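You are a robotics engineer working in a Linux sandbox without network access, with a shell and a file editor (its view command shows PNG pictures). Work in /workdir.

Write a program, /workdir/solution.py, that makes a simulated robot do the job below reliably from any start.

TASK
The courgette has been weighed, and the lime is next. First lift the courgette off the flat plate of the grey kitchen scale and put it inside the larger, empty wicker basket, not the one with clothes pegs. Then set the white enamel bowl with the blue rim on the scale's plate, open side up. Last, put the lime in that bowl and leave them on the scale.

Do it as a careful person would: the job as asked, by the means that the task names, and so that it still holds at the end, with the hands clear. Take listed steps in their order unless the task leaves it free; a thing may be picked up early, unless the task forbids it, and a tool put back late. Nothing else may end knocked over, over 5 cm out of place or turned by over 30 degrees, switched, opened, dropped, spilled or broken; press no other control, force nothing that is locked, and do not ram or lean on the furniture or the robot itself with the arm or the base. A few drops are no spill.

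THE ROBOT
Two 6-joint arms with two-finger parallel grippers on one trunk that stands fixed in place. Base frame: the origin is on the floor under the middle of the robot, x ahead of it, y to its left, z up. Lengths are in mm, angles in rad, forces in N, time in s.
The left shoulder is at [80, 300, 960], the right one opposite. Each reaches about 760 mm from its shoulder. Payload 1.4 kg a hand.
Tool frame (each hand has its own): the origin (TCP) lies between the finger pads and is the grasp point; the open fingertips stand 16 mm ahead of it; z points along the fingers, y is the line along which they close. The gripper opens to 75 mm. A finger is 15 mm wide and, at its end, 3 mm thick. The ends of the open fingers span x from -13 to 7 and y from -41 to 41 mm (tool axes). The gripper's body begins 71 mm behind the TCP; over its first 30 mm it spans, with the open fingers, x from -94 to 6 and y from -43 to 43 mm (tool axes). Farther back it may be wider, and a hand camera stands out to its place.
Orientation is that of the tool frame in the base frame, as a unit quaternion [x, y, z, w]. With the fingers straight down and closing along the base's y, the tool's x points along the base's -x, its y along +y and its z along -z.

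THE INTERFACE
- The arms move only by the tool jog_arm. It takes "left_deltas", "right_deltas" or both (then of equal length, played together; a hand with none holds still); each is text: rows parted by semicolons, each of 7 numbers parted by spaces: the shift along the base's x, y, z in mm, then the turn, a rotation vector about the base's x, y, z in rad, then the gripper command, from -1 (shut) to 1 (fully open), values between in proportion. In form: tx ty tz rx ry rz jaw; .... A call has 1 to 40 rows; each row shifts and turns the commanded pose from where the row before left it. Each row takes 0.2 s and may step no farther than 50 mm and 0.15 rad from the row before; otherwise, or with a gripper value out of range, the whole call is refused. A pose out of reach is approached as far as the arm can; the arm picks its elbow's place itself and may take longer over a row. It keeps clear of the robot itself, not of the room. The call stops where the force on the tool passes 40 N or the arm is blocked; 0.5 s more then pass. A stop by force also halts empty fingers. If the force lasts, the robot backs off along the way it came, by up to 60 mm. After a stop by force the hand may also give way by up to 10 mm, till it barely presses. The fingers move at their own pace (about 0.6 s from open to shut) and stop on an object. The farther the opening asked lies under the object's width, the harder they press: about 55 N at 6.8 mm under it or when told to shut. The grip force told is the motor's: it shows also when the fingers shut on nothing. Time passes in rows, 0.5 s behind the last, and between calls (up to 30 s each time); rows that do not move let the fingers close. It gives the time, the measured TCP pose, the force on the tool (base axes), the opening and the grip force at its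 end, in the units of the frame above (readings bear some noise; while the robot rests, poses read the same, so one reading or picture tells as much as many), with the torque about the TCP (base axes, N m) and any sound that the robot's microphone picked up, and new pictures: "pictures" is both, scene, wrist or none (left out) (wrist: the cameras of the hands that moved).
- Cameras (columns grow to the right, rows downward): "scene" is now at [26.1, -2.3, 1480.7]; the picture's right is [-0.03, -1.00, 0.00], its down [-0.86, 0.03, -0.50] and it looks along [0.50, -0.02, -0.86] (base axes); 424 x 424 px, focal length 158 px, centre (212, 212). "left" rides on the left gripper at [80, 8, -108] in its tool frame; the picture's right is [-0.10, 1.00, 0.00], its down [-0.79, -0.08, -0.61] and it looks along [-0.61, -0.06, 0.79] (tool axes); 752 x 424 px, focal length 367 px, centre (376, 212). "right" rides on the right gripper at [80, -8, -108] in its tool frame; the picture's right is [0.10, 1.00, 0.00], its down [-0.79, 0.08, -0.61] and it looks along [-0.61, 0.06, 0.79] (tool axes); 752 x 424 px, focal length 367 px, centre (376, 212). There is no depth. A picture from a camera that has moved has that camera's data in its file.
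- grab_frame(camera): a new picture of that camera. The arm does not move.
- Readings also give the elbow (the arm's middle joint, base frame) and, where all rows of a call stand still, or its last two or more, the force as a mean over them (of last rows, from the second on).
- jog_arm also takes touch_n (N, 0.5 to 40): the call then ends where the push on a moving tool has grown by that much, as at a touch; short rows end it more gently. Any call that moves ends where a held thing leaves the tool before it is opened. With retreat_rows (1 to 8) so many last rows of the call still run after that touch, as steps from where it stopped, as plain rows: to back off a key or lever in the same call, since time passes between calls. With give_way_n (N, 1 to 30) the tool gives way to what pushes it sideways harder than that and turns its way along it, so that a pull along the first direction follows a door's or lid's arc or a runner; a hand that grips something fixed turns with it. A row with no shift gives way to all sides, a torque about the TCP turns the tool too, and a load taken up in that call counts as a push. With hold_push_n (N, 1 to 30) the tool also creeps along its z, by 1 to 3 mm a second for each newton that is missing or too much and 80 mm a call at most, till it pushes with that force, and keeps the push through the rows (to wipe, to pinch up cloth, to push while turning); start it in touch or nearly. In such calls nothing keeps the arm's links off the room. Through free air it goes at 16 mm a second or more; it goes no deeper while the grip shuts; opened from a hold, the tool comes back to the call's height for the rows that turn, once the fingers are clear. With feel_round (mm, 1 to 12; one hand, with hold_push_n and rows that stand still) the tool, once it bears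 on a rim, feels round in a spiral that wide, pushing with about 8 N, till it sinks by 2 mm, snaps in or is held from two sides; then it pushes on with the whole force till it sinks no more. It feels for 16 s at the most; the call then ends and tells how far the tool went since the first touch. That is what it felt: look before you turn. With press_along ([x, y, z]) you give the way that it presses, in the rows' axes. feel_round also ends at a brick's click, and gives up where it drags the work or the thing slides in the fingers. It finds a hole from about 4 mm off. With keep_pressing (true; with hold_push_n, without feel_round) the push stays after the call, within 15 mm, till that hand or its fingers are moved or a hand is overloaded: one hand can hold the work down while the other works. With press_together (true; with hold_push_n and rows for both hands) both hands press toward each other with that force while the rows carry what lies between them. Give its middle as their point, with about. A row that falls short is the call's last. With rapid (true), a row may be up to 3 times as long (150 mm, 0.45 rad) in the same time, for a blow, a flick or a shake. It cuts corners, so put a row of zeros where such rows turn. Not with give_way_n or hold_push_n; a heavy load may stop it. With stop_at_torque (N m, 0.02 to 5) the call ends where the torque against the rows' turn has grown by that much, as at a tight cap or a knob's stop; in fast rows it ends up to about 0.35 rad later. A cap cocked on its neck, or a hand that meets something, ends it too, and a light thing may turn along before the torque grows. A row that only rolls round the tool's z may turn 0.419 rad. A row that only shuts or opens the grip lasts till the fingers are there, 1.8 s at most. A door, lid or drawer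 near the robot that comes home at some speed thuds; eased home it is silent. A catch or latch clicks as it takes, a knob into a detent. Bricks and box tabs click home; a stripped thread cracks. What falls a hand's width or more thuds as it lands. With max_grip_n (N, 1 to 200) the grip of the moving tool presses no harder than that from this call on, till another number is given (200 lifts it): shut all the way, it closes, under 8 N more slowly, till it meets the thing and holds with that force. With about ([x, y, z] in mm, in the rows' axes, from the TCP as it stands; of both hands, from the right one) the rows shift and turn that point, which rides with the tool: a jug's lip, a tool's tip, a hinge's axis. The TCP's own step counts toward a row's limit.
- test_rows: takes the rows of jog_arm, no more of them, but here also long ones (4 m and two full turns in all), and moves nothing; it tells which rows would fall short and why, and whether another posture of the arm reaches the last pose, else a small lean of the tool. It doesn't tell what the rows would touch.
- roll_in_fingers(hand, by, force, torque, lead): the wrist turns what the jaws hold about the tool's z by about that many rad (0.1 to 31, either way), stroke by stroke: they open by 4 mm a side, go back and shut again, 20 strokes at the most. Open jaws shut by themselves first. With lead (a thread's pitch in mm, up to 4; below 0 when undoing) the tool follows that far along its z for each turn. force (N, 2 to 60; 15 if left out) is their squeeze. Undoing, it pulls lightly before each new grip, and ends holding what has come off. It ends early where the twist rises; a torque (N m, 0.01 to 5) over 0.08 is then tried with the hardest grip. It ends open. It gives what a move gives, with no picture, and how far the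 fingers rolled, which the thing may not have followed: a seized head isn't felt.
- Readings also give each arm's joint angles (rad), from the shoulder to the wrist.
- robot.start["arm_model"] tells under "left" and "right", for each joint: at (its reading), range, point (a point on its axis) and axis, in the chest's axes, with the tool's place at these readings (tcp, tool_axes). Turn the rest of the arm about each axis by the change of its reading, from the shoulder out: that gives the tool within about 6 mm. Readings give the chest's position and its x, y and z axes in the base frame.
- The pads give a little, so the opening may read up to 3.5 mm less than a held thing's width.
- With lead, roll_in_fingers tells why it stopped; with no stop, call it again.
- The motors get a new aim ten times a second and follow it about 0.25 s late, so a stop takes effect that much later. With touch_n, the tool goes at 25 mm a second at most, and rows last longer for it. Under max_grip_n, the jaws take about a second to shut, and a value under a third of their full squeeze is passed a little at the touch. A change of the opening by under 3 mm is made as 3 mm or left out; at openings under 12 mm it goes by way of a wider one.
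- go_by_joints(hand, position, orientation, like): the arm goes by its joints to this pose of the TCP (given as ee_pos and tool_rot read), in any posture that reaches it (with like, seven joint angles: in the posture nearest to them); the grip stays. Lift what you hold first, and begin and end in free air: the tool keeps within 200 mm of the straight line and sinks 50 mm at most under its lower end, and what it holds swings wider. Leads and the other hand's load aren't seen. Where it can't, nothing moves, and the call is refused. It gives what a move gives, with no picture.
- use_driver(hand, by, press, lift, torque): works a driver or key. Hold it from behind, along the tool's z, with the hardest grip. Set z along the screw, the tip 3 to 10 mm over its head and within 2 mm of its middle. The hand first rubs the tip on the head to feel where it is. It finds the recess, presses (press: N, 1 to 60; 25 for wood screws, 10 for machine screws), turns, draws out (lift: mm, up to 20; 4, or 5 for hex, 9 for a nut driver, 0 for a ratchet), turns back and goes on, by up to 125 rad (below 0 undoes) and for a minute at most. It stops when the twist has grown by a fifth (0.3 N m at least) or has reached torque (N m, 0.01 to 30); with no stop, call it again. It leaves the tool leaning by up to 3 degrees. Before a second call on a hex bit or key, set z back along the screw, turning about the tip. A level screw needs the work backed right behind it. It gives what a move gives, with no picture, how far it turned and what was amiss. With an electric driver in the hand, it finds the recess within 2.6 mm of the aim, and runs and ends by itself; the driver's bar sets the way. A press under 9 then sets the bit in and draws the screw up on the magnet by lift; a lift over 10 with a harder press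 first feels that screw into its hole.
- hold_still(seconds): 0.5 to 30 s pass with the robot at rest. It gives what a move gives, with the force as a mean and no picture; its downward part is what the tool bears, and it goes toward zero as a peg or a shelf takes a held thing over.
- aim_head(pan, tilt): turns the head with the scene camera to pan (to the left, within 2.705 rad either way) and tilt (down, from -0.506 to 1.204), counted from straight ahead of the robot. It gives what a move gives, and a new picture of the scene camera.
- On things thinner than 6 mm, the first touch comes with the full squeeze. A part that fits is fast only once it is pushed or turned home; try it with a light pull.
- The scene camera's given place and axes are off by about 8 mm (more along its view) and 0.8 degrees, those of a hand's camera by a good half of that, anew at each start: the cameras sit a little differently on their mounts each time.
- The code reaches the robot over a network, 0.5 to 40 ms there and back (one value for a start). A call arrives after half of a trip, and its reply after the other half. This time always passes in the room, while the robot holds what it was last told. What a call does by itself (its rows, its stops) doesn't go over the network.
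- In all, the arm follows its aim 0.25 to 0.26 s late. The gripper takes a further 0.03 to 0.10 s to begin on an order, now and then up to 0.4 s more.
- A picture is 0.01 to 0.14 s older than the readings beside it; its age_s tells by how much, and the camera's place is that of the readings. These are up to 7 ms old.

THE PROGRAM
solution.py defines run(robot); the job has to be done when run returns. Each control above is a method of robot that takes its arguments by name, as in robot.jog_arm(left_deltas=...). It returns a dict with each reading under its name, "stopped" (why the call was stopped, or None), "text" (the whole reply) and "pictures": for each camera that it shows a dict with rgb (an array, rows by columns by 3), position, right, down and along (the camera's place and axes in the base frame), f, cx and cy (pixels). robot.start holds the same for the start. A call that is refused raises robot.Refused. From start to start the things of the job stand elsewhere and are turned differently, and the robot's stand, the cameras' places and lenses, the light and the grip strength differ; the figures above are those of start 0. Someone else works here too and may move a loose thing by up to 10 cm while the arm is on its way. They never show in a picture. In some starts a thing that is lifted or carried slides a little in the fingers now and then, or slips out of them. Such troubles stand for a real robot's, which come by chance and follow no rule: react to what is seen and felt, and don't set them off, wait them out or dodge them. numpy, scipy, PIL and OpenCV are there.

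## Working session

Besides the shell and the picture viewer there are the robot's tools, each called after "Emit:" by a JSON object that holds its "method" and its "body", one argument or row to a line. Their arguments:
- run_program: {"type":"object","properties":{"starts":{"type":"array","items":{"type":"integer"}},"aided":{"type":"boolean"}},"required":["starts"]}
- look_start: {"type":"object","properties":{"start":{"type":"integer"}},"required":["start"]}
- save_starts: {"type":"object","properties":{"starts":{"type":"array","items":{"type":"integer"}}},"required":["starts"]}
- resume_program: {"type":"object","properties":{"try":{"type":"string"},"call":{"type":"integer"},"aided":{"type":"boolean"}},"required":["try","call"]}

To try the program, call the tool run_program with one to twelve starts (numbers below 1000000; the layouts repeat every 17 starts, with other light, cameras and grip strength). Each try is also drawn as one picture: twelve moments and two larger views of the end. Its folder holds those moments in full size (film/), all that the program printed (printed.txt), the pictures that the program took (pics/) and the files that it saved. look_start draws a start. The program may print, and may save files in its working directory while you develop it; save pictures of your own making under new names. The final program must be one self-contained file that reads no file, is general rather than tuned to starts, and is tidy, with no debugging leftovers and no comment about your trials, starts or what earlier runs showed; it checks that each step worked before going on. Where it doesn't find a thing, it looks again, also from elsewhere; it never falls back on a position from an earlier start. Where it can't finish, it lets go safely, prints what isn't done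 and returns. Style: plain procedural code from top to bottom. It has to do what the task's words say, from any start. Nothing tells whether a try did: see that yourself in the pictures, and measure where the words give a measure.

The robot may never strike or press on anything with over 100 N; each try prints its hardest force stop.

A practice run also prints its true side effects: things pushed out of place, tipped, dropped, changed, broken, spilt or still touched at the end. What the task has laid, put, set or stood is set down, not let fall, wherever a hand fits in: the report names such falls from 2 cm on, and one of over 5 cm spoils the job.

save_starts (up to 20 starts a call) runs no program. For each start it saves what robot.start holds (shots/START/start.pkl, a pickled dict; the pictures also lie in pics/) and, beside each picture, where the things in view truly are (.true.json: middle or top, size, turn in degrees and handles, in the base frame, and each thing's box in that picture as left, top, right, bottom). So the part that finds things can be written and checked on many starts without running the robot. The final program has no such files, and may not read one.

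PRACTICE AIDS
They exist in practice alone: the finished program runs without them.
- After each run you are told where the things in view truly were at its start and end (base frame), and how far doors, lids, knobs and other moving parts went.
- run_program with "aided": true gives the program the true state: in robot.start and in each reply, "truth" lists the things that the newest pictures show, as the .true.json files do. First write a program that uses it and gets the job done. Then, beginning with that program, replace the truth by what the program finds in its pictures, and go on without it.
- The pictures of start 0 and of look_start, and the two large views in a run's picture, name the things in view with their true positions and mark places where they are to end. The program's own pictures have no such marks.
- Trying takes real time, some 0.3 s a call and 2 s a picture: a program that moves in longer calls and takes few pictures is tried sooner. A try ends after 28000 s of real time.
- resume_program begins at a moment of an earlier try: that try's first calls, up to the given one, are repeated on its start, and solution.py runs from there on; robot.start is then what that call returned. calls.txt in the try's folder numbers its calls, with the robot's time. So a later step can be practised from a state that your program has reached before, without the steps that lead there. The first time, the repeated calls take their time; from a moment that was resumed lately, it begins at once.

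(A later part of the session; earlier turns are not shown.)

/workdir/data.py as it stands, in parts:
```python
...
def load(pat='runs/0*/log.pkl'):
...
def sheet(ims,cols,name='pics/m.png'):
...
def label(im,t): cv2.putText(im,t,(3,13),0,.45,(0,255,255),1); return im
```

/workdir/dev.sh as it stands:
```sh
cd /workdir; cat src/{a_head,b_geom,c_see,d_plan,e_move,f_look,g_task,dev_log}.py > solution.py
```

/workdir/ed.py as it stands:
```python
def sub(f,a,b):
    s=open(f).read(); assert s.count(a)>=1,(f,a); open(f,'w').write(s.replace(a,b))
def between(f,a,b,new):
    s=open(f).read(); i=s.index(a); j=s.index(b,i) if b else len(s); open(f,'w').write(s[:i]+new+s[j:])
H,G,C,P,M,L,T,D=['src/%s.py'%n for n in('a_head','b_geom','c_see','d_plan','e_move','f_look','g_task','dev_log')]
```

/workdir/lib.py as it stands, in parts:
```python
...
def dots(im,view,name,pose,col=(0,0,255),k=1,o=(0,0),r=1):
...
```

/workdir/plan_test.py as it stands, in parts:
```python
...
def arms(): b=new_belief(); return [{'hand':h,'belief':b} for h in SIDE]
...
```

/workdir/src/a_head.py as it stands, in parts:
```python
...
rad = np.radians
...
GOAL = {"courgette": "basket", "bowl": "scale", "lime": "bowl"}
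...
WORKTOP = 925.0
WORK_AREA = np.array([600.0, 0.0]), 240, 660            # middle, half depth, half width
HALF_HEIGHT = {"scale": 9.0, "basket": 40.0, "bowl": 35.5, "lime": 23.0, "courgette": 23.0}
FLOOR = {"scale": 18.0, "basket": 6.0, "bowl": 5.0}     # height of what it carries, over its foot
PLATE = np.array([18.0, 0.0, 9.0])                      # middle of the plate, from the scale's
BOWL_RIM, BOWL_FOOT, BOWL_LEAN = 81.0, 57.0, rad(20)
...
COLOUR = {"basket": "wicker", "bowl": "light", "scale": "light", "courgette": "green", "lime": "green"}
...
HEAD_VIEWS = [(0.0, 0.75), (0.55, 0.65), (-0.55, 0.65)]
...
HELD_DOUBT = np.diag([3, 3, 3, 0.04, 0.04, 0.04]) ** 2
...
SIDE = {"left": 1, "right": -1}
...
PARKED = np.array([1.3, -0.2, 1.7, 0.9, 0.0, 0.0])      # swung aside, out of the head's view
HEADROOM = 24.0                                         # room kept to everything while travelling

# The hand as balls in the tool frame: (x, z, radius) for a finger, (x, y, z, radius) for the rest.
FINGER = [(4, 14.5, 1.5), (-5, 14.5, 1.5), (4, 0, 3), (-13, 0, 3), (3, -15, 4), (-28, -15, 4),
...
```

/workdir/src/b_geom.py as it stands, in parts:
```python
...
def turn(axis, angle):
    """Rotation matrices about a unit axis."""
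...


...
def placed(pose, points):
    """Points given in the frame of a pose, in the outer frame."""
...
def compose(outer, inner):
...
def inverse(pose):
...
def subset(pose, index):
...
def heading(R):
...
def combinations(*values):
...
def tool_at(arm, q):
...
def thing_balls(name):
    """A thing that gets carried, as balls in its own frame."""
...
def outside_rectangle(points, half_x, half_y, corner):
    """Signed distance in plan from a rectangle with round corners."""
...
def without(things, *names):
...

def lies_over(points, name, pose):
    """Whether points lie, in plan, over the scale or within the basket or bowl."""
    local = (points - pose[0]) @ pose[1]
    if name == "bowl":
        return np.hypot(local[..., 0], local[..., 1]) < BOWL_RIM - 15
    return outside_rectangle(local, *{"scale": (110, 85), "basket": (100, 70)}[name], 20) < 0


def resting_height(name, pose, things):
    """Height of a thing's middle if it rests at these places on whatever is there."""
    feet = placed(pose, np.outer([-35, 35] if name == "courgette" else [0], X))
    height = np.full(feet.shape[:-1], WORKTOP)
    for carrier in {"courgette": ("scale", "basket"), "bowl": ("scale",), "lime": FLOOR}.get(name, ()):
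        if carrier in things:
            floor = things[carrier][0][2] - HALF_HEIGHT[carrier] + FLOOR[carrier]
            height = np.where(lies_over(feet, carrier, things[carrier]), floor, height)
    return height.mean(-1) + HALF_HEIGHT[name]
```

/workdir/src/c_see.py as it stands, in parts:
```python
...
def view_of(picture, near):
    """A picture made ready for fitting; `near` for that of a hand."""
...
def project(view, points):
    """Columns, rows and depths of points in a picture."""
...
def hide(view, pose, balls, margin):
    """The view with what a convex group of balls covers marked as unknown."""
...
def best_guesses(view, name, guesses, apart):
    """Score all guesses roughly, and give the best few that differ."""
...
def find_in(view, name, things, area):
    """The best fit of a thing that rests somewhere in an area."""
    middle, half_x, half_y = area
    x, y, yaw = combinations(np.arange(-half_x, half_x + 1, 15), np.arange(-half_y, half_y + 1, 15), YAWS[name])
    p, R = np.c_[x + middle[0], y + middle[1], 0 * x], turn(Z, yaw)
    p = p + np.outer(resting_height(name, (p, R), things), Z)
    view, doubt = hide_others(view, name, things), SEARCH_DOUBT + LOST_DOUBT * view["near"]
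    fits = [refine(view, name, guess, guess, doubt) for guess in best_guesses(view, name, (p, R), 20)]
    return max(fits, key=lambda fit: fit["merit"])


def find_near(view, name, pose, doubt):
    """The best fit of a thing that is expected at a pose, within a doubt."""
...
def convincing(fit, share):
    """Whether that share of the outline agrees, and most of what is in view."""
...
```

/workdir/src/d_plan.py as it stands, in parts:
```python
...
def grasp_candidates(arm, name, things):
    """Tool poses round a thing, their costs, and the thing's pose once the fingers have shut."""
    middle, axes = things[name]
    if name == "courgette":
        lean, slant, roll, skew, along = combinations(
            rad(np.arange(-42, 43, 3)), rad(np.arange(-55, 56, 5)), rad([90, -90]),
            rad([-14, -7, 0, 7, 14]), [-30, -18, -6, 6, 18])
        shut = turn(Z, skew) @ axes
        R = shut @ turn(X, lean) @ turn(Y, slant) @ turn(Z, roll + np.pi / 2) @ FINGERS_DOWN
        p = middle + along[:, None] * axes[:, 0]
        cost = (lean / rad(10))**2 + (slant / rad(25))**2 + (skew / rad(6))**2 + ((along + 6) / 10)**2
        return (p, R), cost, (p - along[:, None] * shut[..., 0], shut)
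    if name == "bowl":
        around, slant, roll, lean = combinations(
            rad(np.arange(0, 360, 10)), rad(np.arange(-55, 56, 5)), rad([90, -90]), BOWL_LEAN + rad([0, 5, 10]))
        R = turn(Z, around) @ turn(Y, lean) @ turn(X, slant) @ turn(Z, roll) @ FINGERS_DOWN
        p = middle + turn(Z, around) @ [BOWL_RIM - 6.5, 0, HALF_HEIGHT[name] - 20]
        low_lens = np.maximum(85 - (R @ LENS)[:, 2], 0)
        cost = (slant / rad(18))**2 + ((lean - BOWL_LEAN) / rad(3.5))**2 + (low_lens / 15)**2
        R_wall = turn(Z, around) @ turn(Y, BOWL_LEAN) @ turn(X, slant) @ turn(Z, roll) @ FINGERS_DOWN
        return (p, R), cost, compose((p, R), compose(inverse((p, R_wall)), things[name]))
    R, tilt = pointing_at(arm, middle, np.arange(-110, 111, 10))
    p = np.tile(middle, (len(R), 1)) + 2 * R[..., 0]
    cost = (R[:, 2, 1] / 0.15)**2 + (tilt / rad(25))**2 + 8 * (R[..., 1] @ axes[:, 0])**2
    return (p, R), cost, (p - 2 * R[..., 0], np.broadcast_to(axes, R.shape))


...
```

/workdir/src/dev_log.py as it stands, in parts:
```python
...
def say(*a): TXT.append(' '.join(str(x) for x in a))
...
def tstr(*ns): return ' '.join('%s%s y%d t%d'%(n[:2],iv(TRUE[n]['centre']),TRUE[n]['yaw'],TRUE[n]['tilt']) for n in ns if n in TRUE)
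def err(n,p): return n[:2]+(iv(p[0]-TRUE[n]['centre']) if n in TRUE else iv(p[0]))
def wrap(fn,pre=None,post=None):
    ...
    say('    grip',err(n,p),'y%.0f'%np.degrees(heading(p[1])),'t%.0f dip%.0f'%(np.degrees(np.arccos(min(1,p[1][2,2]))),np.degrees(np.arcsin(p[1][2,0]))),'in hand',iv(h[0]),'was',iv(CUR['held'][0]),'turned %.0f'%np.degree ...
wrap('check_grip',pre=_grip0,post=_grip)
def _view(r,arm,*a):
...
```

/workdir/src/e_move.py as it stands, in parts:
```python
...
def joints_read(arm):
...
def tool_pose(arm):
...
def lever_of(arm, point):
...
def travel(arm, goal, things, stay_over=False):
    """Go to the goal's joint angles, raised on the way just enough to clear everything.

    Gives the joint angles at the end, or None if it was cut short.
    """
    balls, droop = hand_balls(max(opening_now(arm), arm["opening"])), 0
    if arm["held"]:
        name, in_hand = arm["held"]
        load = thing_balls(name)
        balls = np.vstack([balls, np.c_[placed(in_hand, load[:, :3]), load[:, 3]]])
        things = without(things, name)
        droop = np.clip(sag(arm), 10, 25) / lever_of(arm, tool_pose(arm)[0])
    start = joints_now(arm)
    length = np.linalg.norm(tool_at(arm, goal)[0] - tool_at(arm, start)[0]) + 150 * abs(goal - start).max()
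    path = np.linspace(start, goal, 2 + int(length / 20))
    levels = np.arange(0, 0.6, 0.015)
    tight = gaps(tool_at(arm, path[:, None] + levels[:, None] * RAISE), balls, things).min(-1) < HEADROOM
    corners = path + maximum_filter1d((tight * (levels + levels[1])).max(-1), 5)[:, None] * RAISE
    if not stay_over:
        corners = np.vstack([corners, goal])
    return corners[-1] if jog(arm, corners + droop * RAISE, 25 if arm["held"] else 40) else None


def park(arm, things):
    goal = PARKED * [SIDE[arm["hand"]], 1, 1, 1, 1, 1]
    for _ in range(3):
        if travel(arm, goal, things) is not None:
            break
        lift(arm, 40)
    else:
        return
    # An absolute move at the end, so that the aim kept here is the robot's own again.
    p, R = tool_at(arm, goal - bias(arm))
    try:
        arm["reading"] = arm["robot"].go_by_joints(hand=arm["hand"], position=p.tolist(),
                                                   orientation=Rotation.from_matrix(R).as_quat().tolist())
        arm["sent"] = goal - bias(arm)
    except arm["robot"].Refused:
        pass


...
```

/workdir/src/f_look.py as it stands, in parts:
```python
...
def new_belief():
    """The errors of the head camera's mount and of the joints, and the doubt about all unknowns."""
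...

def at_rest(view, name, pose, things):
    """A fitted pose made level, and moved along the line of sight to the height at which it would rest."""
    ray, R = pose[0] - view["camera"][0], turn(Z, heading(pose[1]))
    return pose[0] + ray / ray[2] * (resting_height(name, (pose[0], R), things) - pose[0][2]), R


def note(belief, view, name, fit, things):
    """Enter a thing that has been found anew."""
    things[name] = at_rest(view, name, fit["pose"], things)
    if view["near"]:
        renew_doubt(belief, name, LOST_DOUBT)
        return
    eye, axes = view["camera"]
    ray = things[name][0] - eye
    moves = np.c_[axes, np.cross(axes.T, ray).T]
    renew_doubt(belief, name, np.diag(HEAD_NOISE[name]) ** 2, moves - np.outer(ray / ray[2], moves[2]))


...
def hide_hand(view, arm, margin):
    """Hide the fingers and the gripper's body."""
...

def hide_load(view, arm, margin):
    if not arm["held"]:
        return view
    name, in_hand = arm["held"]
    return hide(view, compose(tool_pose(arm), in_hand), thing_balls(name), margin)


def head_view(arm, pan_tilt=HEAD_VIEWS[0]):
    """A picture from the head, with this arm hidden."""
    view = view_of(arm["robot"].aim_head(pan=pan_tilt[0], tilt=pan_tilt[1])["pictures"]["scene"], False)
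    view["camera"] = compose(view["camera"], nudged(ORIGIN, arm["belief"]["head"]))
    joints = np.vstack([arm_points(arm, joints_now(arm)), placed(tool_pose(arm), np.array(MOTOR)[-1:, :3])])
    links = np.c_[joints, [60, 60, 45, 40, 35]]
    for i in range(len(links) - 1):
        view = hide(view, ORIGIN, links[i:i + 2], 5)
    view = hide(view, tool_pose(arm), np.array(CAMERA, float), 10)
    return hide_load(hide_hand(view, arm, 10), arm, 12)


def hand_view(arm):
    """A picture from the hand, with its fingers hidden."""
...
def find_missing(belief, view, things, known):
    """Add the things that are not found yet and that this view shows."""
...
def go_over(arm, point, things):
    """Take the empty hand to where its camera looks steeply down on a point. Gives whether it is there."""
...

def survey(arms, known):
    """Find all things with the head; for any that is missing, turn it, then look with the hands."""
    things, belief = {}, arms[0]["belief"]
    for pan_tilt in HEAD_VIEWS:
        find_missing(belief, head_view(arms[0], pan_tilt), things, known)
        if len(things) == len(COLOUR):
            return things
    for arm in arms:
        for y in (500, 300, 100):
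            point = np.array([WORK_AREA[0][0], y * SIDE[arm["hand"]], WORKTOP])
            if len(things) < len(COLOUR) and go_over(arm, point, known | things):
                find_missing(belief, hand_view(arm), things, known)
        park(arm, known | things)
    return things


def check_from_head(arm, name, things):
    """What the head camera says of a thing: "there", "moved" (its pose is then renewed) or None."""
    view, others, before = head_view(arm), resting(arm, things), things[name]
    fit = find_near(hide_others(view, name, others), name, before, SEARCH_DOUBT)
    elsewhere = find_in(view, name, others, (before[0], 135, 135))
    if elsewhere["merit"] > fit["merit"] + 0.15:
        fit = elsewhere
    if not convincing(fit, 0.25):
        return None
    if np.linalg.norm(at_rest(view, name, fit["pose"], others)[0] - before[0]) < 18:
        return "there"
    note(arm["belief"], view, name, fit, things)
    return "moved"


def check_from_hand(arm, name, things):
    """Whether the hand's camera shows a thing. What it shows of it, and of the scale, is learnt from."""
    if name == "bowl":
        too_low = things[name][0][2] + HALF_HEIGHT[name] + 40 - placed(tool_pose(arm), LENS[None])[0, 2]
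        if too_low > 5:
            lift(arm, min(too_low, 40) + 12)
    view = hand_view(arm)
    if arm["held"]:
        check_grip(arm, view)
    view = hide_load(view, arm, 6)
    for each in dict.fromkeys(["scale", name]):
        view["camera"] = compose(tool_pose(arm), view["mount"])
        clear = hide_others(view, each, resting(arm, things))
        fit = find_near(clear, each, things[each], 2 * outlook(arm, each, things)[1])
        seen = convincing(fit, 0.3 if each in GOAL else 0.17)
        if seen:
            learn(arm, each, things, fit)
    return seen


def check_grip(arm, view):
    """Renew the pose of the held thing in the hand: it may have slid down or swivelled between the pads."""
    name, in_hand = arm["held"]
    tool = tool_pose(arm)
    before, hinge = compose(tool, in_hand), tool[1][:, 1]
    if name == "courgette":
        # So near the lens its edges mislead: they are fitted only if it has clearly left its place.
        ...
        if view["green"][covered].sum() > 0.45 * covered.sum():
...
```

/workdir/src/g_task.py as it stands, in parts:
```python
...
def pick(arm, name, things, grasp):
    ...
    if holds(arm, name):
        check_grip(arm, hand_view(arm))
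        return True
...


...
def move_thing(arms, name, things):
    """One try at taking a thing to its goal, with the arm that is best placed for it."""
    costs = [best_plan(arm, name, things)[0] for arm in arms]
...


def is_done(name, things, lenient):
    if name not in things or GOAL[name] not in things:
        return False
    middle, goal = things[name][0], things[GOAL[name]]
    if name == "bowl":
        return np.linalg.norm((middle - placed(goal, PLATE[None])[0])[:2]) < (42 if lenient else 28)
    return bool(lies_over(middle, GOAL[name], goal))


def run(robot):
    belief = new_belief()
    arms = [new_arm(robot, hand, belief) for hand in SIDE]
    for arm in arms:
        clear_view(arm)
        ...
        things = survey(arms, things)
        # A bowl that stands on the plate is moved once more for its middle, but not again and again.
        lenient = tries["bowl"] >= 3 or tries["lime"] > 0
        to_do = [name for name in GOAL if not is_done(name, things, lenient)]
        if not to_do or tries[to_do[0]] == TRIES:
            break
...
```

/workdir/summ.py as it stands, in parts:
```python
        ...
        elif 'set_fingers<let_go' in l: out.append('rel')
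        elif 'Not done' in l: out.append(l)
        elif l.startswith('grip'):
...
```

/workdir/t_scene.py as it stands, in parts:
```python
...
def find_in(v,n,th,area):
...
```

```bash
cd /workdir && bash dev.sh; grep -h "SPLIT\|lift<pick\|set_fingers<pick" runs/018_start200[58]/log.txt | cut -c1-170
```

```text
 40.5 r set_fingers<pick 3 [594 33 970] lag [1 0 5] op 42.0 21 co[601 20 966] y-93 t0 
 42.5 r lift<pick 7 [586 27 977] lag [-5 -4 -35] op 41.9 19 co[592 15 970] y-93 t1 
SPLIT 0 tool [583 11 1001] op 41.9 model foot 973 dip -2 err co[-3 3 2] true co[587 1 995] y-94 t0 [971.0, 1019.0] ba[613 -306 965] y104 t0
SPLIT 2 tool [594 -31 1017] op 41.9 model foot 991 dip -0 err co[-4 4 1] true co[599 -41 1012] y-96 t2 [985.0, 1039.0] ba[613 -306 965] y104 t0
SPLIT 4 tool [594 -67 1047] op 41.9 model foot 1021 dip 0 err co[-4 5 -1] true co[599 -78 1044] y-97 t4 [1014.0, 1073.0] ba[613 -306 965] y104 t0
SPLIT 6 tool [598 -110 1058] op 41.9 model foot 1030 dip 2 err co[-4 5 -1] true co[602 -121 1056] y-99 t6 [1023.0, 1089.0] ba[613 -306 965] y104 t0
SPLIT 8 tool [602 -155 1062] op 41.9 model foot 1030 dip 5 err co[-4 4 -2] true co[607 -166 1061] y-101 t9 [1023.0, 1099.0] ba[613 -306 965] y104 t0
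SPLIT 10 tool [601 -198 1068] op 41.9 model foot 1033 dip 8 err co[-5 5 -1] true co[606 -210 1067] y-102 t11 [1025.0, 1110.0] ba[613 -306 965] y104 t0
SPLIT 12 tool [598 -243 1070] op 41.9 model foot 1031 dip 10 err co[-4 4 -2] true co[602 -254 1070] y-104 t13 [1023.0, 1118.0] ba[613 -306 965] y104 t0
SPLIT 14 tool [586 -289 1066] op 41.9 model foot 1023 dip 14 err co[-5 5 -3] true co[591 -301 1067] y-106 t16 [1016.0, 1119.0] ba[613 -306 965] y104 t0
SPLIT 16 tool [583 -298 1066] op 41.9 model foot 1021 dip 14 err co[-5 5 -3] true co[588 -310 1067] y-105 t17 [1014.0, 1120.0] ba[613 -306 965] y104 t0
 40.8 r set_fingers<pick 3 [647 24 970] lag [2 -1 3] op 39.9 17 co[660 44 966] y-100 t1 
 42.7 r lift<pick 6 [640 20 978] lag [-4 -4 -33] op 39.3 18 co[655 40 971] y-103 t4 
SPLIT 0 tool [634 -1 994] op 39.3 model foot 967 dip -5 err co[-10 -7 10] true co[649 23 983] y-109 t12 [939.0, 1028.0] ba[635 -298 965] y30 t0
SPLIT 2 tool [633 -22 1030] op 39.2 model foot 1002 dip -6 err co[-13 -6 14] true co[652 1 1016] y-123 t27 [948.0, 1085.0] ba[635 -298 965] y30 t0
SPLIT 4 tool [642 -68 1049] op 39.2 model foot 1021 dip -6 err co[-13 -6 15] true co[662 -46 1034] y-127 t27 [966.0, 1103.0] ba[635 -298 965] y30 t0
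SPLIT 6 tool [645 -113 1053] op 39.2 model foot 1027 dip -4 err co[-13 -4 14] true co[666 -93 1039] y-130 t28 [968.0, 1110.0] ba[635 -298 965] y30 t0
SPLIT 8 tool [644 -162 1052] op 39.2 model foot 1026 dip -2 err co[-13 -3 14] true co[666 -143 1037] y-134 t30 [964.0, 1110.0] ba[635 -298 965] y30 t0
SPLIT 10 tool [635 -203 1050] op 39.2 model foot 1025 dip -1 err co[-12 -5 12] true co[656 -183 1036] y-135 t30 [963.0, 1108.0] ba[634 -309 965] y28 t0
SPLIT 12 tool [629 -246 1057] op 39.2 model foot 1032 dip -1 err co[-12 -6 12] true co[651 -225 1044] y-135 t26 [977.0, 1112.0] ba[636 -330 965] y23 t0
SPLIT 14 tool [616 -294 1056] op 38.6 model foot 1031 dip 1 err co[-11 -8 8] true co[638 -272 1046] y-132 t16 [994.0, 1099.0] ba[634 -347 965] y20 t0
SPLIT 16 tool [613 -305 1055] op 38.6 model foot 1029 dip 1 err co[-10 -7 7] true co[634 -284 1045] y-131 t14 [997.0, 1094.0] ba[634 -350 965] y20 t0
```

```bash
cd /workdir && cat > t_hg.py <<'E'
from lib import *
def entries(pat):
    for e in load(pat):
        if e['kind']=='head' and e['arm'].get('held') and e['arm']['held'][0]=='courgette' and 'belief' in e['arm']: yield e
class R_:
    def __init__(s,e): s.e=e
    def aim_head(s,**k): return {'pictures':{'scene':s.e['pic']}}
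def armview(e):
    arm=e['arm']|{'reading':e['reading'],'robot':R_(e)}
    return arm,head_view(arm|{'held':None})
def crop(e,arm,v,poses,k=3):
    c,r,_=project(v,tool_pose(arm)[0]); o=(int(c)-52,int(r)-32)
    im=cv2.resize(e['pic']['rgb'][o[1]:o[1]+70,o[0]:o[0]+84,::-1],None,fx=k,fy=k,interpolation=cv2.INTER_CUBIC)
    h=cv2.resize(v['hidden'][o[1]:o[1]+70,o[0]:o[0]+84],None,fx=k,fy=k,interpolation=0)
    cv2.drawContours(im,cv2.findContours(h,cv2.RETR_LIST,cv2.CHAIN_APPROX_NONE)[0],-1,(255,120,0),1)
    for p,col in zip(poses,[(0,255,255),(255,0,255)]): dots(im,v,'courgette',p,col,k,o,1)
    return label(im,e['id'])
if __name__=='__main__':
    ims=[]
    for e in list(entries('runs/017*/log.pkl'))+list(entries('runs/012*30/log.pkl'))+list(entries('runs/013*36/log.pkl')):
        arm,v=armview(e); ims.append(crop(e,arm,v,[compose(tool_pose(arm),arm['held'][1])]))
    sheet(ims[:20],5)
E
python t_hg.py
```

```text
(no output)
```

View /workdir/pics/m.png

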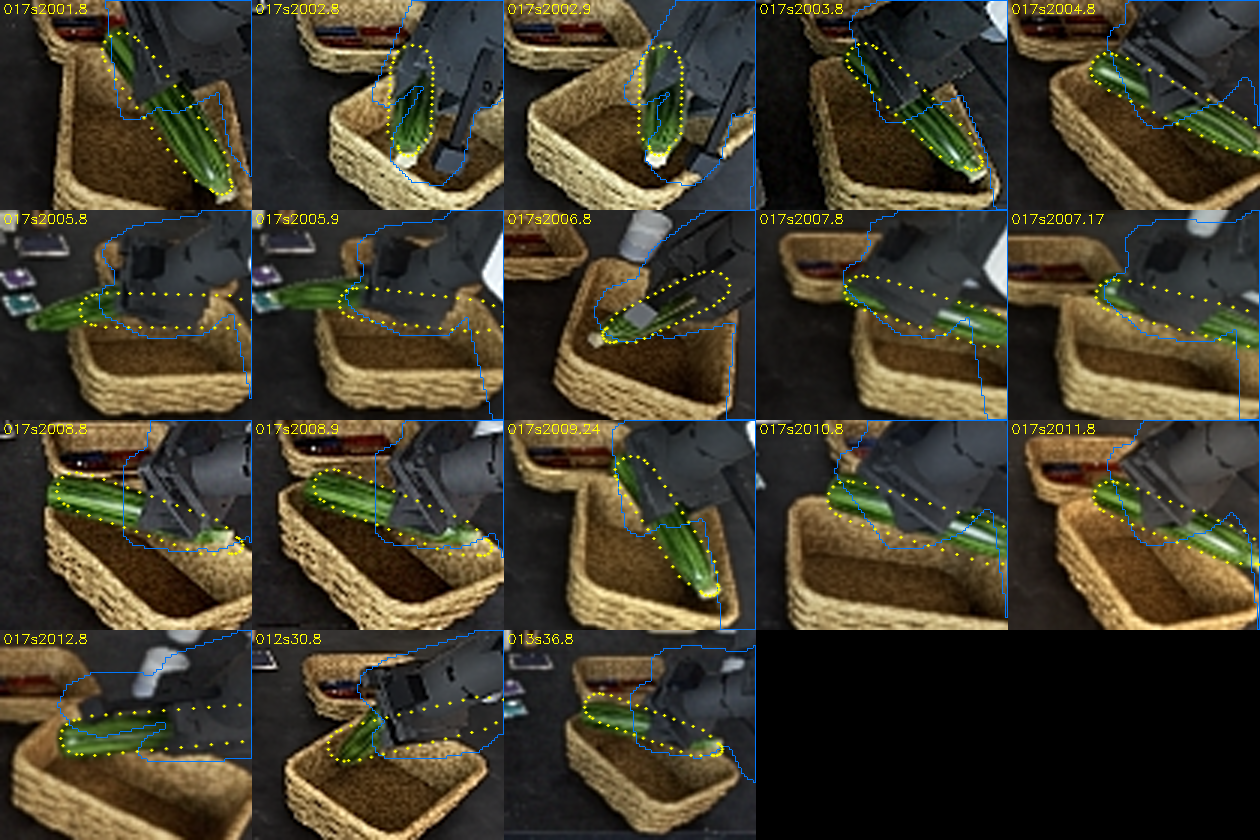

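```bash
cd /workdir && cat > t_hg2.py <<'E'
from t_hg import *
def swivel_fit(arm,view):
    name, in_hand = arm["held"]
    swivel, slid = combinations(rad(np.arange(-80, 81, 10)), np.arange(-75, 76, 15))
    shifted = compose((0 * Z, turn(Y, swivel)), (in_hand[0] + np.outer(slid, in_hand[1][:, 0]), in_hand[1]))
    poses, balls = compose(tool_pose(arm), shifted), thing_balls(name)
    worth = np.where(view["hidden"], view["green"], 1.5 * view["green"] - 0.5)
    blank = view | {"hidden": 0 * view["hidden"]}
    scores = np.array([(worth * hide(blank, subset(poses, i), balls, 0)["hidden"]).sum() for i in range(len(slid))])
    tot=scores-20*abs(swivel)-0.3*abs(slid); i=tot.argmax(); i0=np.argmin(abs(swivel)+abs(slid))
    return subset(poses,i),'s0 %.0f best %.0f gain %.0f sw %.0f sl %.0f'%(scores[i0],scores[i],tot[i]-tot[i0],np.degrees(swivel[i]),slid[i]),i!=i0
ims=[];n=0
for e in entries('runs/01[2-7]*/log.pkl'):
    arm,v=armview(e); t=time.time(); p,s,ch=swivel_fit(arm,v); p0=compose(tool_pose(arm),arm['held'][1]); n+=1
    if ch:
        tr=''
        if 'courgette' in e['true']: T=tp(e,'courgette'); tr='%s -> %s'%((p0[0]-T[0]).round(),(p[0]-T[0]).round())
        print(e['id'],s,tr); ims.append(crop(e,arm,v,[p0,p]))
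print(n,time.time()-t); sheet(ims[:15],5)
E
python t_hg2.py
```

```text
012s30.8 s0 80 best 95 gain 10 sw 0 sl 15 [-26. -31.  45.] -> [-27. -45.  51.]
013s36.8 s0 113 best 142 gain 26 sw 10 sl 0 [-5. -9.  6.] -> [ -4. -11.   3.]
013s37.8 s0 212 best 220 gain 4 sw 0 sl -15 [-3. -6. -1.] -> [12. -3.  0.]
013s40.10 s0 212 best 217 gain 1 sw 10 sl 0 [  1. -15.   7.] -> [  1. -13.   7.]
013s47.8 s0 282 best 329 gain 38 sw 0 sl 30 [ 16.  -6. -10.] -> [-11.   5.  -5.]
014s101.9 s0 177 best 182 gain 0 sw 0 sl 15 
014s102.8 s0 302 best 311 gain 6 sw -10 sl 0 
014s104.8 s0 136 best 156 gain 16 sw 10 sl 0 
014s105.8 s0 269 best 280 gain 7 sw 10 sl 0 
014s106.8 s0 173 best 206 gain 30 sw -10 sl 0 
015s110.8 s0 205 best 237 gain 27 sw 0 sl 15 
015s111.8 s0 260 best 280 gain 17 sw -10 sl 0 
015s112.9 s0 294 best 301 gain 3 sw -10 sl 0 
015s113.16 s0 297 best 373 gain 68 sw -10 sl 15 
015s114.8 s0 242 best 252 gain 7 sw -10 sl 0 
015s115.8 s0 107 best 132 gain 15 sw 30 sl 0 
015s115.10 s0 124 best 137 gain 8 sw 0 sl 15 
015s116.8 s0 344 best 368 gain 20 sw -10 sl 0 
015s117.8 s0 385 best 421 gain 28 sw -10 sl -15 
015s120.8 s0 222 best 239 gain 9 sw -10 sl 15 
015s121.8 s0 120 best 127 gain 4 sw 10 sl 0 
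015s121.9 s0 82 best 95 gain 10 sw 10 sl 0 
016s115.8 s0 114 best 145 gain 23 sw 10 sl 15 [-5.  4. -2.] -> [-9. -8.  8.]
017s2003.8 s0 320 best 326 gain 3 sw -10 sl 0 
017s2005.8 s0 93 best 188 gain 74 sw 10 sl -60 
017s2005.9 s0 41 best 179 gain 115 sw 0 sl -75 
017s2007.17 s0 216 best 235 gain 15 sw -10 sl 0 
017s2008.8 s0 251 best 291 gain 32 sw 10 sl -15 
017s2008.9 s0 279 best 334 gain 46 sw 10 sl -15 
017s2009.24 s0 279 best 285 gain 1 sw 0 sl -15 
56 0.10627198219299316
```

```bash
cd /workdir && cat > t_hg2.py <<'E'
from t_hg import *
def swivel_fit(arm,view):
    name, in_hand = arm["held"]
    swivel, slid = combinations(rad(np.arange(-80, 81, 10)), np.arange(-75, 76, 15))
    shifted = compose((0 * Z, turn(Y, swivel)), (in_hand[0] + np.outer(slid, in_hand[1][:, 0]), in_hand[1]))
    poses, balls = compose(tool_pose(arm), shifted), thing_balls(name)
    worth = np.where(view["hidden"], view["green"], 1.5 * view["green"] - 0.5)
    blank = view | {"hidden": 0 * view["hidden"]}
    scores = np.array([worth[hide(blank, subset(poses, i), balls, 0)["hidden"]>0].sum() for i in range(len(slid))])
    area=scores*(np.linalg.norm(tool_pose(arm)[0]-view['camera'][0])/view['f'])**2
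    tot=scores*(1-0.1*abs(swivel)-0.0015*abs(slid)); i=tot.argmax(); i0=np.argmin(abs(swivel)+abs(slid))
    return subset(poses,i),'s0 %.0f best %.0f sw %.0f sl %.0f'%(area[i0],area[i],np.degrees(swivel[i]),slid[i]),scores[i0]/max(tot[i],1e-9),area[i]
A=[]
for e in load('runs/01[2-7]*/log.pkl'):
    if not(e['arm'].get('held') and e['arm']['held'][0]=='courgette' and 'belief' in e['arm']): continue
    if e['kind']=='head': arm,v=armview(e)
    else:
        arm=e['arm']|{'reading':e['reading']}; v=view_of(e['pic'],True); v['camera']=compose(tool_pose(arm),compose(inverse(tool_at(arm,joints_read(arm))),v['camera'])); v=hide_hand(v,arm,3)
    t=time.time(); p,s,ratio,a=swivel_fit(arm,v); p0=compose(tool_pose(arm),arm['held'][1]); A.append((e['kind']=='head',a,time.time()-t))
    if ratio<.8:
        tr=''
        if 'courgette' in e['true']: T=tp(e,'courgette'); tr='%s -> %s'%((p0[0]-T[0]).round(),(p[0]-T[0]).round())
        print(e['id'],e['kind'],'%.2f'%ratio,s,tr)
A=np.array(A)
for k in(0,1): print(np.percentile(A[A[:,0]==k,1:],[0,10,50,100],axis=0).T,(A[:,0]==k).sum())
E
python t_hg2.py
```

```text
012s30.9 close -0.08 s0 -113 best 1587 sw 50 sl -45 [-26. -31.  45.] -> [ -6. -18.  11.]
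013s36.7 close -0.07 s0 -22 best 363 sw 0 sl -75 [-2. -7.  5.] -> [15. 66. 12.]
013s36.9 close -3691676958720.00 s0 -493 best -129 sw 0 sl -75 [-5. -9.  6.] -> [41. 50.  4.]
014s104.7 close 0.08 s0 30 best 371 sw 0 sl -30 
014s104.9 close -14.59 s0 -552 best 43 sw 0 sl -75 
015s113.7 close -7.37 s0 -366 best 63 sw 60 sl -75 
017s2005.8 head 0.55 s0 1548 best 3139 sw 10 sl -60 
017s2005.9 head 0.26 s0 762 best 3285 sw 0 sl -75 
017s2005.10 close -21360304717824.00 s0 -2866 best -404 sw 80 sl 75 
017s2007.18 close 0.72 s0 2058 best 3184 sw -30 sl 30 
017s2008.7 close -7.77 s0 -405 best 59 sw 0 sl -75 
017s2008.10 close -5315209723904.00 s0 -715 best -218 sw -10 sl -75 
[[-403.7 1342.9 3346.5 4533.8]
 [   0.     0.     0.1    0.1]] 98
[[1660.7 2671.6 3963.3 6258.6]
 [   0.     0.     0.     0. ]] 56
```

```bash
cd /workdir && rm -rf src_v3 && cp -r src src_v3 && rm src/x_split.py && python - <<'E'
from ed import *
# constants
sub(H,'''HEADROOM = 24.0                                         # room kept to everything while travelling
''','''HEADROOM = 24.0                                         # room kept to everything while travelling
HANG = 65.0                                             # how far the courgette's end sinks if it swivels
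''')
# resting poses
between(G,'def resting_height(',None,'''def support(name, points, things):
    """Height of what a thing would bear on at these places."""
    height = np.full(points.shape[:-1], WORKTOP)
    for carrier in {"courgette": ("scale", "basket"), "bowl": ("scale",), "lime": FLOOR}.get(name, ()):
        if carrier in things:
            pose = things[carrier]
            if (name, carrier) == ("courgette", "basket"):
                height[lies_over(points, carrier, pose, 24)] = pose[0][2] + HALF_HEIGHT[carrier]
            height[lies_over(points, carrier, pose)] = pose[0][2] - HALF_HEIGHT[carrier] + FLOOR[carrier]
    return height


def rested(name, pose, things):
    """Level poses lowered onto whatever is there; the courgette tilts if it bridges two heights."""
    p, R = pose
    if name != "courgette":
        return p * [1, 1, 0] + (support(name, p, things) + HALF_HEIGHT[name])[..., None] * Z, R
    behind, ahead = combinations(*[np.arange(75, 0, -20)] * 2)
    low, high = [support(name, placed(pose, np.outer(along, X)), things) for along in (-behind, ahead)]
    slopes = (high - low) / (behind + ahead)
    heights = low + slopes * behind
    slope = np.take_along_axis(slopes, heights.argmax(-1)[..., None], -1)[..., 0]
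    return p * [1, 1, 0] + (heights.max(-1) + HALF_HEIGHT[name])[..., None] * Z, R @ turn(Y, -np.arctan(slope))
''')
between(G,'def lies_over(','def support(','''def lies_over(points, name, pose, margin=0):
    """Whether points lie, in plan, over the scale or over the floor of the basket or bowl."""
    local = (points - pose[0]) @ pose[1]
    shape = {"scale": (110, 85, 20), "basket": (100, 70, 20), "bowl": [BOWL_RIM - 15] * 3}[name]
    return outside_rectangle(local, *shape) < margin


''')
sub(C,'''    p, R = np.c_[x + middle[0], y + middle[1], 0 * x], turn(Z, yaw)
    p = p + np.outer(resting_height(name, (p, R), things), Z)
''','''    guesses = rested(name, (np.c_[x + middle[0], y + middle[1], 0 * x], turn(Z, yaw)), things)
''')
sub(C,'best_guesses(view, name, (p, R), 20)','best_guesses(view, name, guesses, 20)')
between(L,'def at_rest(','def note(','''def at_rest(view, name, pose, things):
    """A fitted pose moved along the line of sight to the height at which it would rest, and laid as it would."""
    ray = pose[0] - view["camera"][0]
    p, R = rested(name, (pose[0], turn(Z, heading(pose[1]))), things)
    return pose[0] + ray / ray[2] * (p[2] - pose[0][2]), R


''')
# grasp nearer the centre of mass
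sub(P,'((along + 6) / 10)**2','((along + 7) / 7)**2')
# carry
sub(M,'''        things = without(things, name)
        droop''','''        things = without(things, name)
        if name == "courgette":
            things["basket"] = things["basket"][0] + HANG * Z, things["basket"][1]
        droop''')
# grip checks
between(L,'def hide_load(','def head_view(','')
sub(L,'return hide_load(hide_hand(view, arm, 10), arm, 12)','return hide_hand(view, arm, 10)')
sub(L,'view, others, before = head_view(arm), resting','view, others, before = check_load(arm, head_view(arm)), resting')
sub(L,'''    view = hand_view(arm)
    if arm["held"]:
        check_grip(arm, view)
    view = hide_load(view, arm, 6)
''','''    view = check_load(arm, hand_view(arm))
''')
between(L,'def check_grip(',None,'''def check_load(arm, view):
    """Look how a held thing sits in the hand now, and give the view with that thing hidden."""
    if not arm["held"]:
        return view
    name = arm["held"][0]
    if name == "courgette":
        check_swivel(arm, view)
    elif view["near"]:
        check_grip(arm, view)
    return hide(view, compose(tool_pose(arm), arm["held"][1]), thing_balls(name), 6 if view["near"] else 12)


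def check_grip(arm, view):
    """Renew the pose of the held bowl or lime: it may have slid down or tipped between the pads."""
    name, in_hand = arm["held"]
    tool = tool_pose(arm)
    before, hinge = compose(tool, in_hand), tool[1][:, 1]
    play = np.array([[*np.cross(hinge, before[0] - tool[0]), *hinge], [*Z, 0, 0, 0]]) * [[0.25], [10]]
    firm, loose = [find_near(view, name, before, doubt) for doubt in (HELD_DOUBT, 3 * HELD_DOUBT + play.T @ play)]
    fit = loose if loose["merit"] > max(firm["merit"] + 0.06, 0.38) else firm
    if fit["agrees"] > 0.15 and fit["merit"] > 0.1:
        arm["held"] = name, compose(inverse(tool), fit["pose"])


def check_swivel(arm, view):
    """Renew the pose of the held courgette if a swivelled or slid one covers far more of the green."""
    name, (middle, axes) = arm["held"]
    swivel, slid = combinations(rad(np.arange(-80, 81, 10)), np.arange(-75, 76, 15))
    in_hand = compose((0 * Z, turn(Y, swivel)), (middle + np.outer(slid, axes[:, 0]), axes))
    tool, blank = tool_pose(arm), view | {"hidden": 0 * view["hidden"]}
    pixel_area = (np.linalg.norm(tool[0] - view["camera"][0]) / view["f"])**2
    worth = pixel_area * np.where(view["hidden"], view["green"], 1.5 * view["green"] - 0.5)
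    covered = np.array([worth[hide(blank, pose, thing_balls(name), 0)["hidden"] > 0].sum()
                        for pose in zip(*compose(tool, in_hand))])
    covered *= 1 - 0.1 * abs(swivel) - 0.0015 * abs(slid)
    unmoved = len(covered) // 2
    if covered.max() > max(1000, covered[unmoved] / 0.6):
        arm["held"] = name, subset(in_hand, covered.argmax())
''')
sub(T,'check_grip(arm, hand_view(arm))','check_load(arm, hand_view(arm))')
# survey
between(L,'def survey(','def check_from_head(','''def look_into_basket(arms, things):
    """Find the courgette from above, where the basket's wall neither hides it nor misleads."""
    basket = things["basket"][0]
    middle = basket if "courgette" not in things else (basket + things["courgette"][0]) / 2
    arm = min(arms, key=lambda arm: lever_of(arm, middle))
    if go_over(arm, middle, things):
        check_from_hand(arm, "basket", things)
        view = hand_view(arm)
        fit = find_in(view, "courgette", things, (middle, 120, 120))
        if convincing(fit, 0.25):
            note(arm["belief"], view, "courgette", fit, things)
    park(arm, things)


def survey(arms, known):
    """Find all things with the head; for any that is missing, turn it, then look with the hands."""
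    things, belief = {}, arms[0]["belief"]
    for pan_tilt in HEAD_VIEWS:
        if len(things) < len(COLOUR):
            find_missing(belief, head_view(arms[0], pan_tilt), things, known)
    if "basket" in things:
        if is_done("courgette", known, False):
            things["courgette"] = compose(things["basket"], compose(inverse(known["basket"]), known["courgette"]))
        elif "courgette" not in things or lies_over(things["courgette"][0], "basket", things["basket"], 90):
            look_into_basket(arms, things)
    for arm in arms:
        if len(things) < len(COLOUR):
            for y in (500, 300, 100):
                point = np.array([WORK_AREA[0][0], y * SIDE[arm["hand"]], WORKTOP])
                if len(things) < len(COLOUR) and go_over(arm, point, known | things):
                    find_missing(belief, hand_view(arm), things, known)
            park(arm, known | things)
    return things


''')
sub(T,'''    park(arm, things)


def is_done''','''    park(arm, things)
    del things[name]


def is_done''')
sub(T,'''    """One try at taking a thing to its goal, with the arm that is best placed for it."""''','''    """One try at taking a thing to its goal, with the arm best placed. Afterwards it has to be found anew."""''')
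between(T,'def is_done(','def run(','''def is_done(name, things, lenient):
    """Whether a thing is at its goal. Unless lenient, the courgette must lie flat and the bowl stand mid-plate."""
    if name not in things or GOAL[name] not in things:
        return False
    middle, goal = things[name][0], things[GOAL[name]]
    if name == "bowl":
        return np.linalg.norm((middle - placed(goal, PLATE[None])[0])[:2]) < (42 if lenient else 28)
    if name == "courgette" and middle[2] > goal[0][2] + 10 and not lenient:
        return False
    return bool(lies_over(middle, GOAL[name], goal))


''')
between(T,'        # A bowl that stands','        if not to_do or','''        # What is nearly right is put right, but not again and again, nor once a later step has begun.
        to_do = [name for step, name in enumerate(GOAL)
                 if not is_done(name, things, tries[name] >= 3 or any([*tries.values()][step + 1:]))]
''')
sub(D,"wrap('check_grip',pre=_grip0,post=_grip)","wrap('check_grip',pre=_grip0,post=_grip); wrap('check_swivel',pre=_grip0,post=_grip); wrap('look_into_basket',post=lambda r,arms,t:say('    LOOKED',err('courgette',t['courgette']) if 'courgette' in t else None,'agr %.2f mer %.2f'%(CUR['fit']['agrees'],CUR['fit']['merit']),tstr('courgette')))")
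s=open('summ.py').read().replace("        elif 'Not done'","        elif l.startswith('LOOKED'): out.append('L'+''.join(re.findall(r'co(\\[.*?\\]) agr',l))+l.split('mer')[1].split()[0])\n        elif 'Not done'"); open('summ.py','w').write(s)
E
grep -n "resting_height\|hide_load" src/*.py; cat t_scene.py | head -30
```

```text
from lib import *
import lib
D=[e for e in load(sys.argv[1] if len(sys.argv)>1 else 'runs/0*/log.pkl') if (e['kind']=='survey' or (e.get('who')=='survey' and e['kind']=='head')) and not (e['id'].startswith('009s21') and int(e['id'].split('.')[1])>14) and not e['id'].startswith('011s34')]
from multiprocessing import Pool
cv2.setNumThreads(1)
_f=find_in
def find_in(v,n,th,area):
    f=_f(v,n,th,area); M.setdefault(n,f['merit']); return f
lib.find_in=find_in
def one(e):
    global M
    v=view_of(e['pic'],False); T=tthings(e); th={}; M={}
    find_missing(new_belief(),v,th,{})
    if len(th)<5: print(e['id'],'missing',M); return None
    # take out the camera's error, as told by scale, basket and lime
    A=[];b=[]
    def slope(n):
        ray=th[n][0]-v['camera'][0]; ax=v['camera'][1]; m=np.c_[ax,np.cross(ax.T,ray).T]; return (m-np.outer(ray/ray[2],m[2]))[:2]
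    for n in ('scale','basket','lime'): A.append(slope(n)); b.append((T[n][0]-th[n][0])[:2])
    A=np.vstack(A); b=np.concatenate(b); h=MOUNT_DOUBT@A.T@np.linalg.solve(A@MOUNT_DOUBT@A.T+9*np.eye(6),b)
    out={}
    for n in th:
        d=(th[n][0]-T[n][0])[:2]+slope(n)@h; u=unit((th[n][0]-v['camera'][0])[:2])
        k=n+('*' if (n in GOAL and lies_over(T[n][0],GOAL[n],T[GOAL[n]])) or (n=='scale' and lies_over(T['bowl'][0],n,T[n])) else '')
        out[k]=np.r_[d@u,u[0]*d[1]-u[1]*d[0],dyaw(th[n],T[n],'lime' if n=='courgette' else n),M[n]]
    return out
with Pool(2) as P: R=[r for r in P.map(one,D) if r]
np.set_printoptions(precision=2)
for n in sorted({k for r in R for k in r}):
    A=np.array([r[n] for r in R if n in r]); print(n,len(A),'mean',A.mean(0),'sd',A.std(0),'lowest',np.sort(A[:,3])[:4])
```

```bash
cd /workdir && OMP_NUM_THREADS=1 python t_scene.py 'runs/01[236]*/log.pkl' 2>&1 | tail -12; python - <<'E'
from lib import *
e=load('runs/017_start2005/log.pkl')[11]; v=view_of(e['pic'],False); th={}; t=time.time(); find_missing(new_belief(),v,th,{}); print(time.time()-t)
print({n:p[0] for n,p in th.items()}, th['courgette'][1][:,0], is_done('courgette',th,False))
E
python plan_test.py | awk '{print $1, $(NF-2)}' | tr '\n' ';'; bash dev.sh; tail -3 runs/017_start2005/calls.txt | cut -c1-100; grep -n aim_head runs/017_start2005/calls.txt | tail -8 | cut -c1-80
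```

```text
013s40.1 missing {'basket': np.float64(0.1816547432149318), 'bowl': np.float64(0.993140243902439), 'scale': np.float64(0.7998167963140546), 'courgette': np.float64(0.9061607382813732), 'lime': np.float64(0.9450276590394773)}
013s40.12 missing {'basket': np.float64(0.4134790336256976), 'bowl': np.float64(0.9958079268292683), 'scale': np.float64(0.9927591463414636), 'courgette': np.float64(0.12316390151421464), 'lime': np.float64(0.9249322331331813)}
013s40.13 missing {'basket': np.float64(0.14372918750782257), 'bowl': np.float64(0.9927591463414633), 'scale': np.float64(0.9872234096052304), 'courgette': np.float64(0.009972520564675458), 'lime': np.float64(0.9564841589137543)}
basket 49 mean [-0.23  0.56  0.68  0.74] sd [1.49 1.68 1.01 0.14] lowest [0.43 0.44 0.48 0.54]
bowl 24 mean [ 1.98 -0.09  0.    0.99] sd [2.87 1.61 0.   0.01] lowest [0.97 0.97 0.98 0.98]
bowl* 25 mean [7.57 0.05 0.   0.98] sd [2.41 0.81 0.   0.03] lowest [0.89 0.9  0.97 0.97]
courgette 12 mean [-1.36  2.48 -2.45  0.8 ] sd [1.23 1.22 0.88 0.1 ] lowest [0.61 0.7  0.71 0.73]
courgette* 37 mean [-16.95  11.9  -17.9    0.55] sd [36.72 14.39 31.53  0.07] lowest [0.37 0.41 0.42 0.43]
lime 37 mean [ 0.3   0.07 -6.75  0.93] sd [ 1.47  1.31 11.1   0.07] lowest [0.79 0.79 0.79 0.81]
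lime* 12 mean [-0.03 -0.24  5.91  0.86] sd [ 0.8   1.53 25.84  0.12] lowest [0.65 0.71 0.71 0.81]
scale 24 mean [-0.35 -0.56  0.24  0.9 ] sd [0.63 0.44 0.47 0.09] lowest [0.77 0.78 0.8  0.81]
scale* 25 mean [-0.76 -0.43  0.31  0.61] sd [1.03 0.57 0.68 0.03] lowest [0.54 0.55 0.58 0.58]
6.0994651317596436
{'basket': array([ 624.7, -334.3,  965. ]), 'bowl': array([600.6, 405.9, 960.5]), 'scale': array([584.7,  21.7, 934. ]), 'courgette': array([ 676.8, -264.1, 1004.5]), 'lime': array([568.6, 204.6, 948. ])} [0.4 0.7 0.6] False
0 inf/17;1 inf/20;2 inf/56;3 inf/12;4 inf/19;5 inf/20;6 inf/23;7 inf/7;8 inf/21;9 inf/10;10 inf/40;11 inf/20;12 inf/8;13 inf/32;14 inf/19;15 inf/6;16 inf/35;46 89.3 s aim_head
47 93.4 s aim_head
48 97.3 s aim_head
28:28 54.1 s aim_head
31:31 58.1 s aim_head
43:43 77.6 s aim_head
44:44 81.5 s aim_head
45:45 85.5 s aim_head
46:46 89.3 s aim_head
47:47 93.4 s aim_head
48:48 97.3 s aim_head
```

Emit:
{"method": "resume_program", "body": {
  "try": "017_start2005",
  "call": 42,
  "aided": true
}}

```text
start 2005: the program ran to its end; ended at 378 s after 149 calls; force stops 0; side effects: none; picture: runs/019_start2005/film.png
truly, at the start (base frame, mm): courgette middle [600.0, 19.0, 966.0], turned -90.0 degrees; mending basket middle [613.0, -306.0, 965.0], turned 104.0 degrees; enamel bowl middle [597.0, 398.0, 961.0], turned 40.0 degrees; kitchen scale pan top [608.0, 19.0, 943.0], turned -90.0 degrees; lime middle [569.0, 199.0, 948.0], turned -1.0 degrees; kitchen scale middle [590.0, 19.0, 934.0], turned -90.0 degrees; card laundry ticket middle [760.0, 310.0, 925.0], turned -90.0 degrees; cells drawer middle [767.0, 295.0, 772.0], slid to 0.0 (shut 0.0, open 460.0); pegs drawer middle [767.0, -360.0, 772.0], slid to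 0.2 (shut 0.0, open 460.0); laundry pod middle [784.0, -170.0, 933.0], turned -76.0 degrees; card laundry ticket middle [820.0, 310.0, 925.0], turned -95.0 degrees
truly, at the end (base frame, mm): courgette middle [685.0, -262.0, 1000.0], turned 67.0 degrees; mending basket middle [633.0, -338.0, 965.0], turned 92.0 degrees; enamel bowl middle [601.0, 29.0, 979.0], turned 29.0 degrees; kitchen scale pan top [608.0, 19.0, 943.0], turned -90.0 degrees; lime middle [623.0, 25.0, 970.0], turned -10.0 degrees
truly, parts that move: cells drawer slides from 0 (shut) to 460 (open) mm: 0 at the start, 0 to 0 on the way, 0 at the end; pegs drawer slides from 0 (shut) to 460 (open) mm: 0.2 at the start, 0.2 to 0.2 on the way, 0.2 at the end; button press ram slides from 0 (shut) to 64 (open) mm: 0 at the start, 0 to 0 on the way, 0 at the end; pods drawer slides from 0 (shut) to 460 (open) mm: 0 at the start, 0 to 0 on the way, 0 at the end; peg leg ck turns from 0 (shut) to 17 (open) degrees: -0 at the start, -0 to -0 on the way, -0 at the end; kitchen scale tare button slides from 0 (shut) to 2 (open) mm: -0 at the start, -0 to -0 on the way, -0 at the end; peg leg cl turns from 0 (shut) to 17 (open) degrees: -0 at the start, -0 to -0 on the way, -0 at the end; peg leg cn turns from 0 (shut) to 17 (open) degrees: -0 at the start, -0 to -0 on the way, -0 at the end
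```

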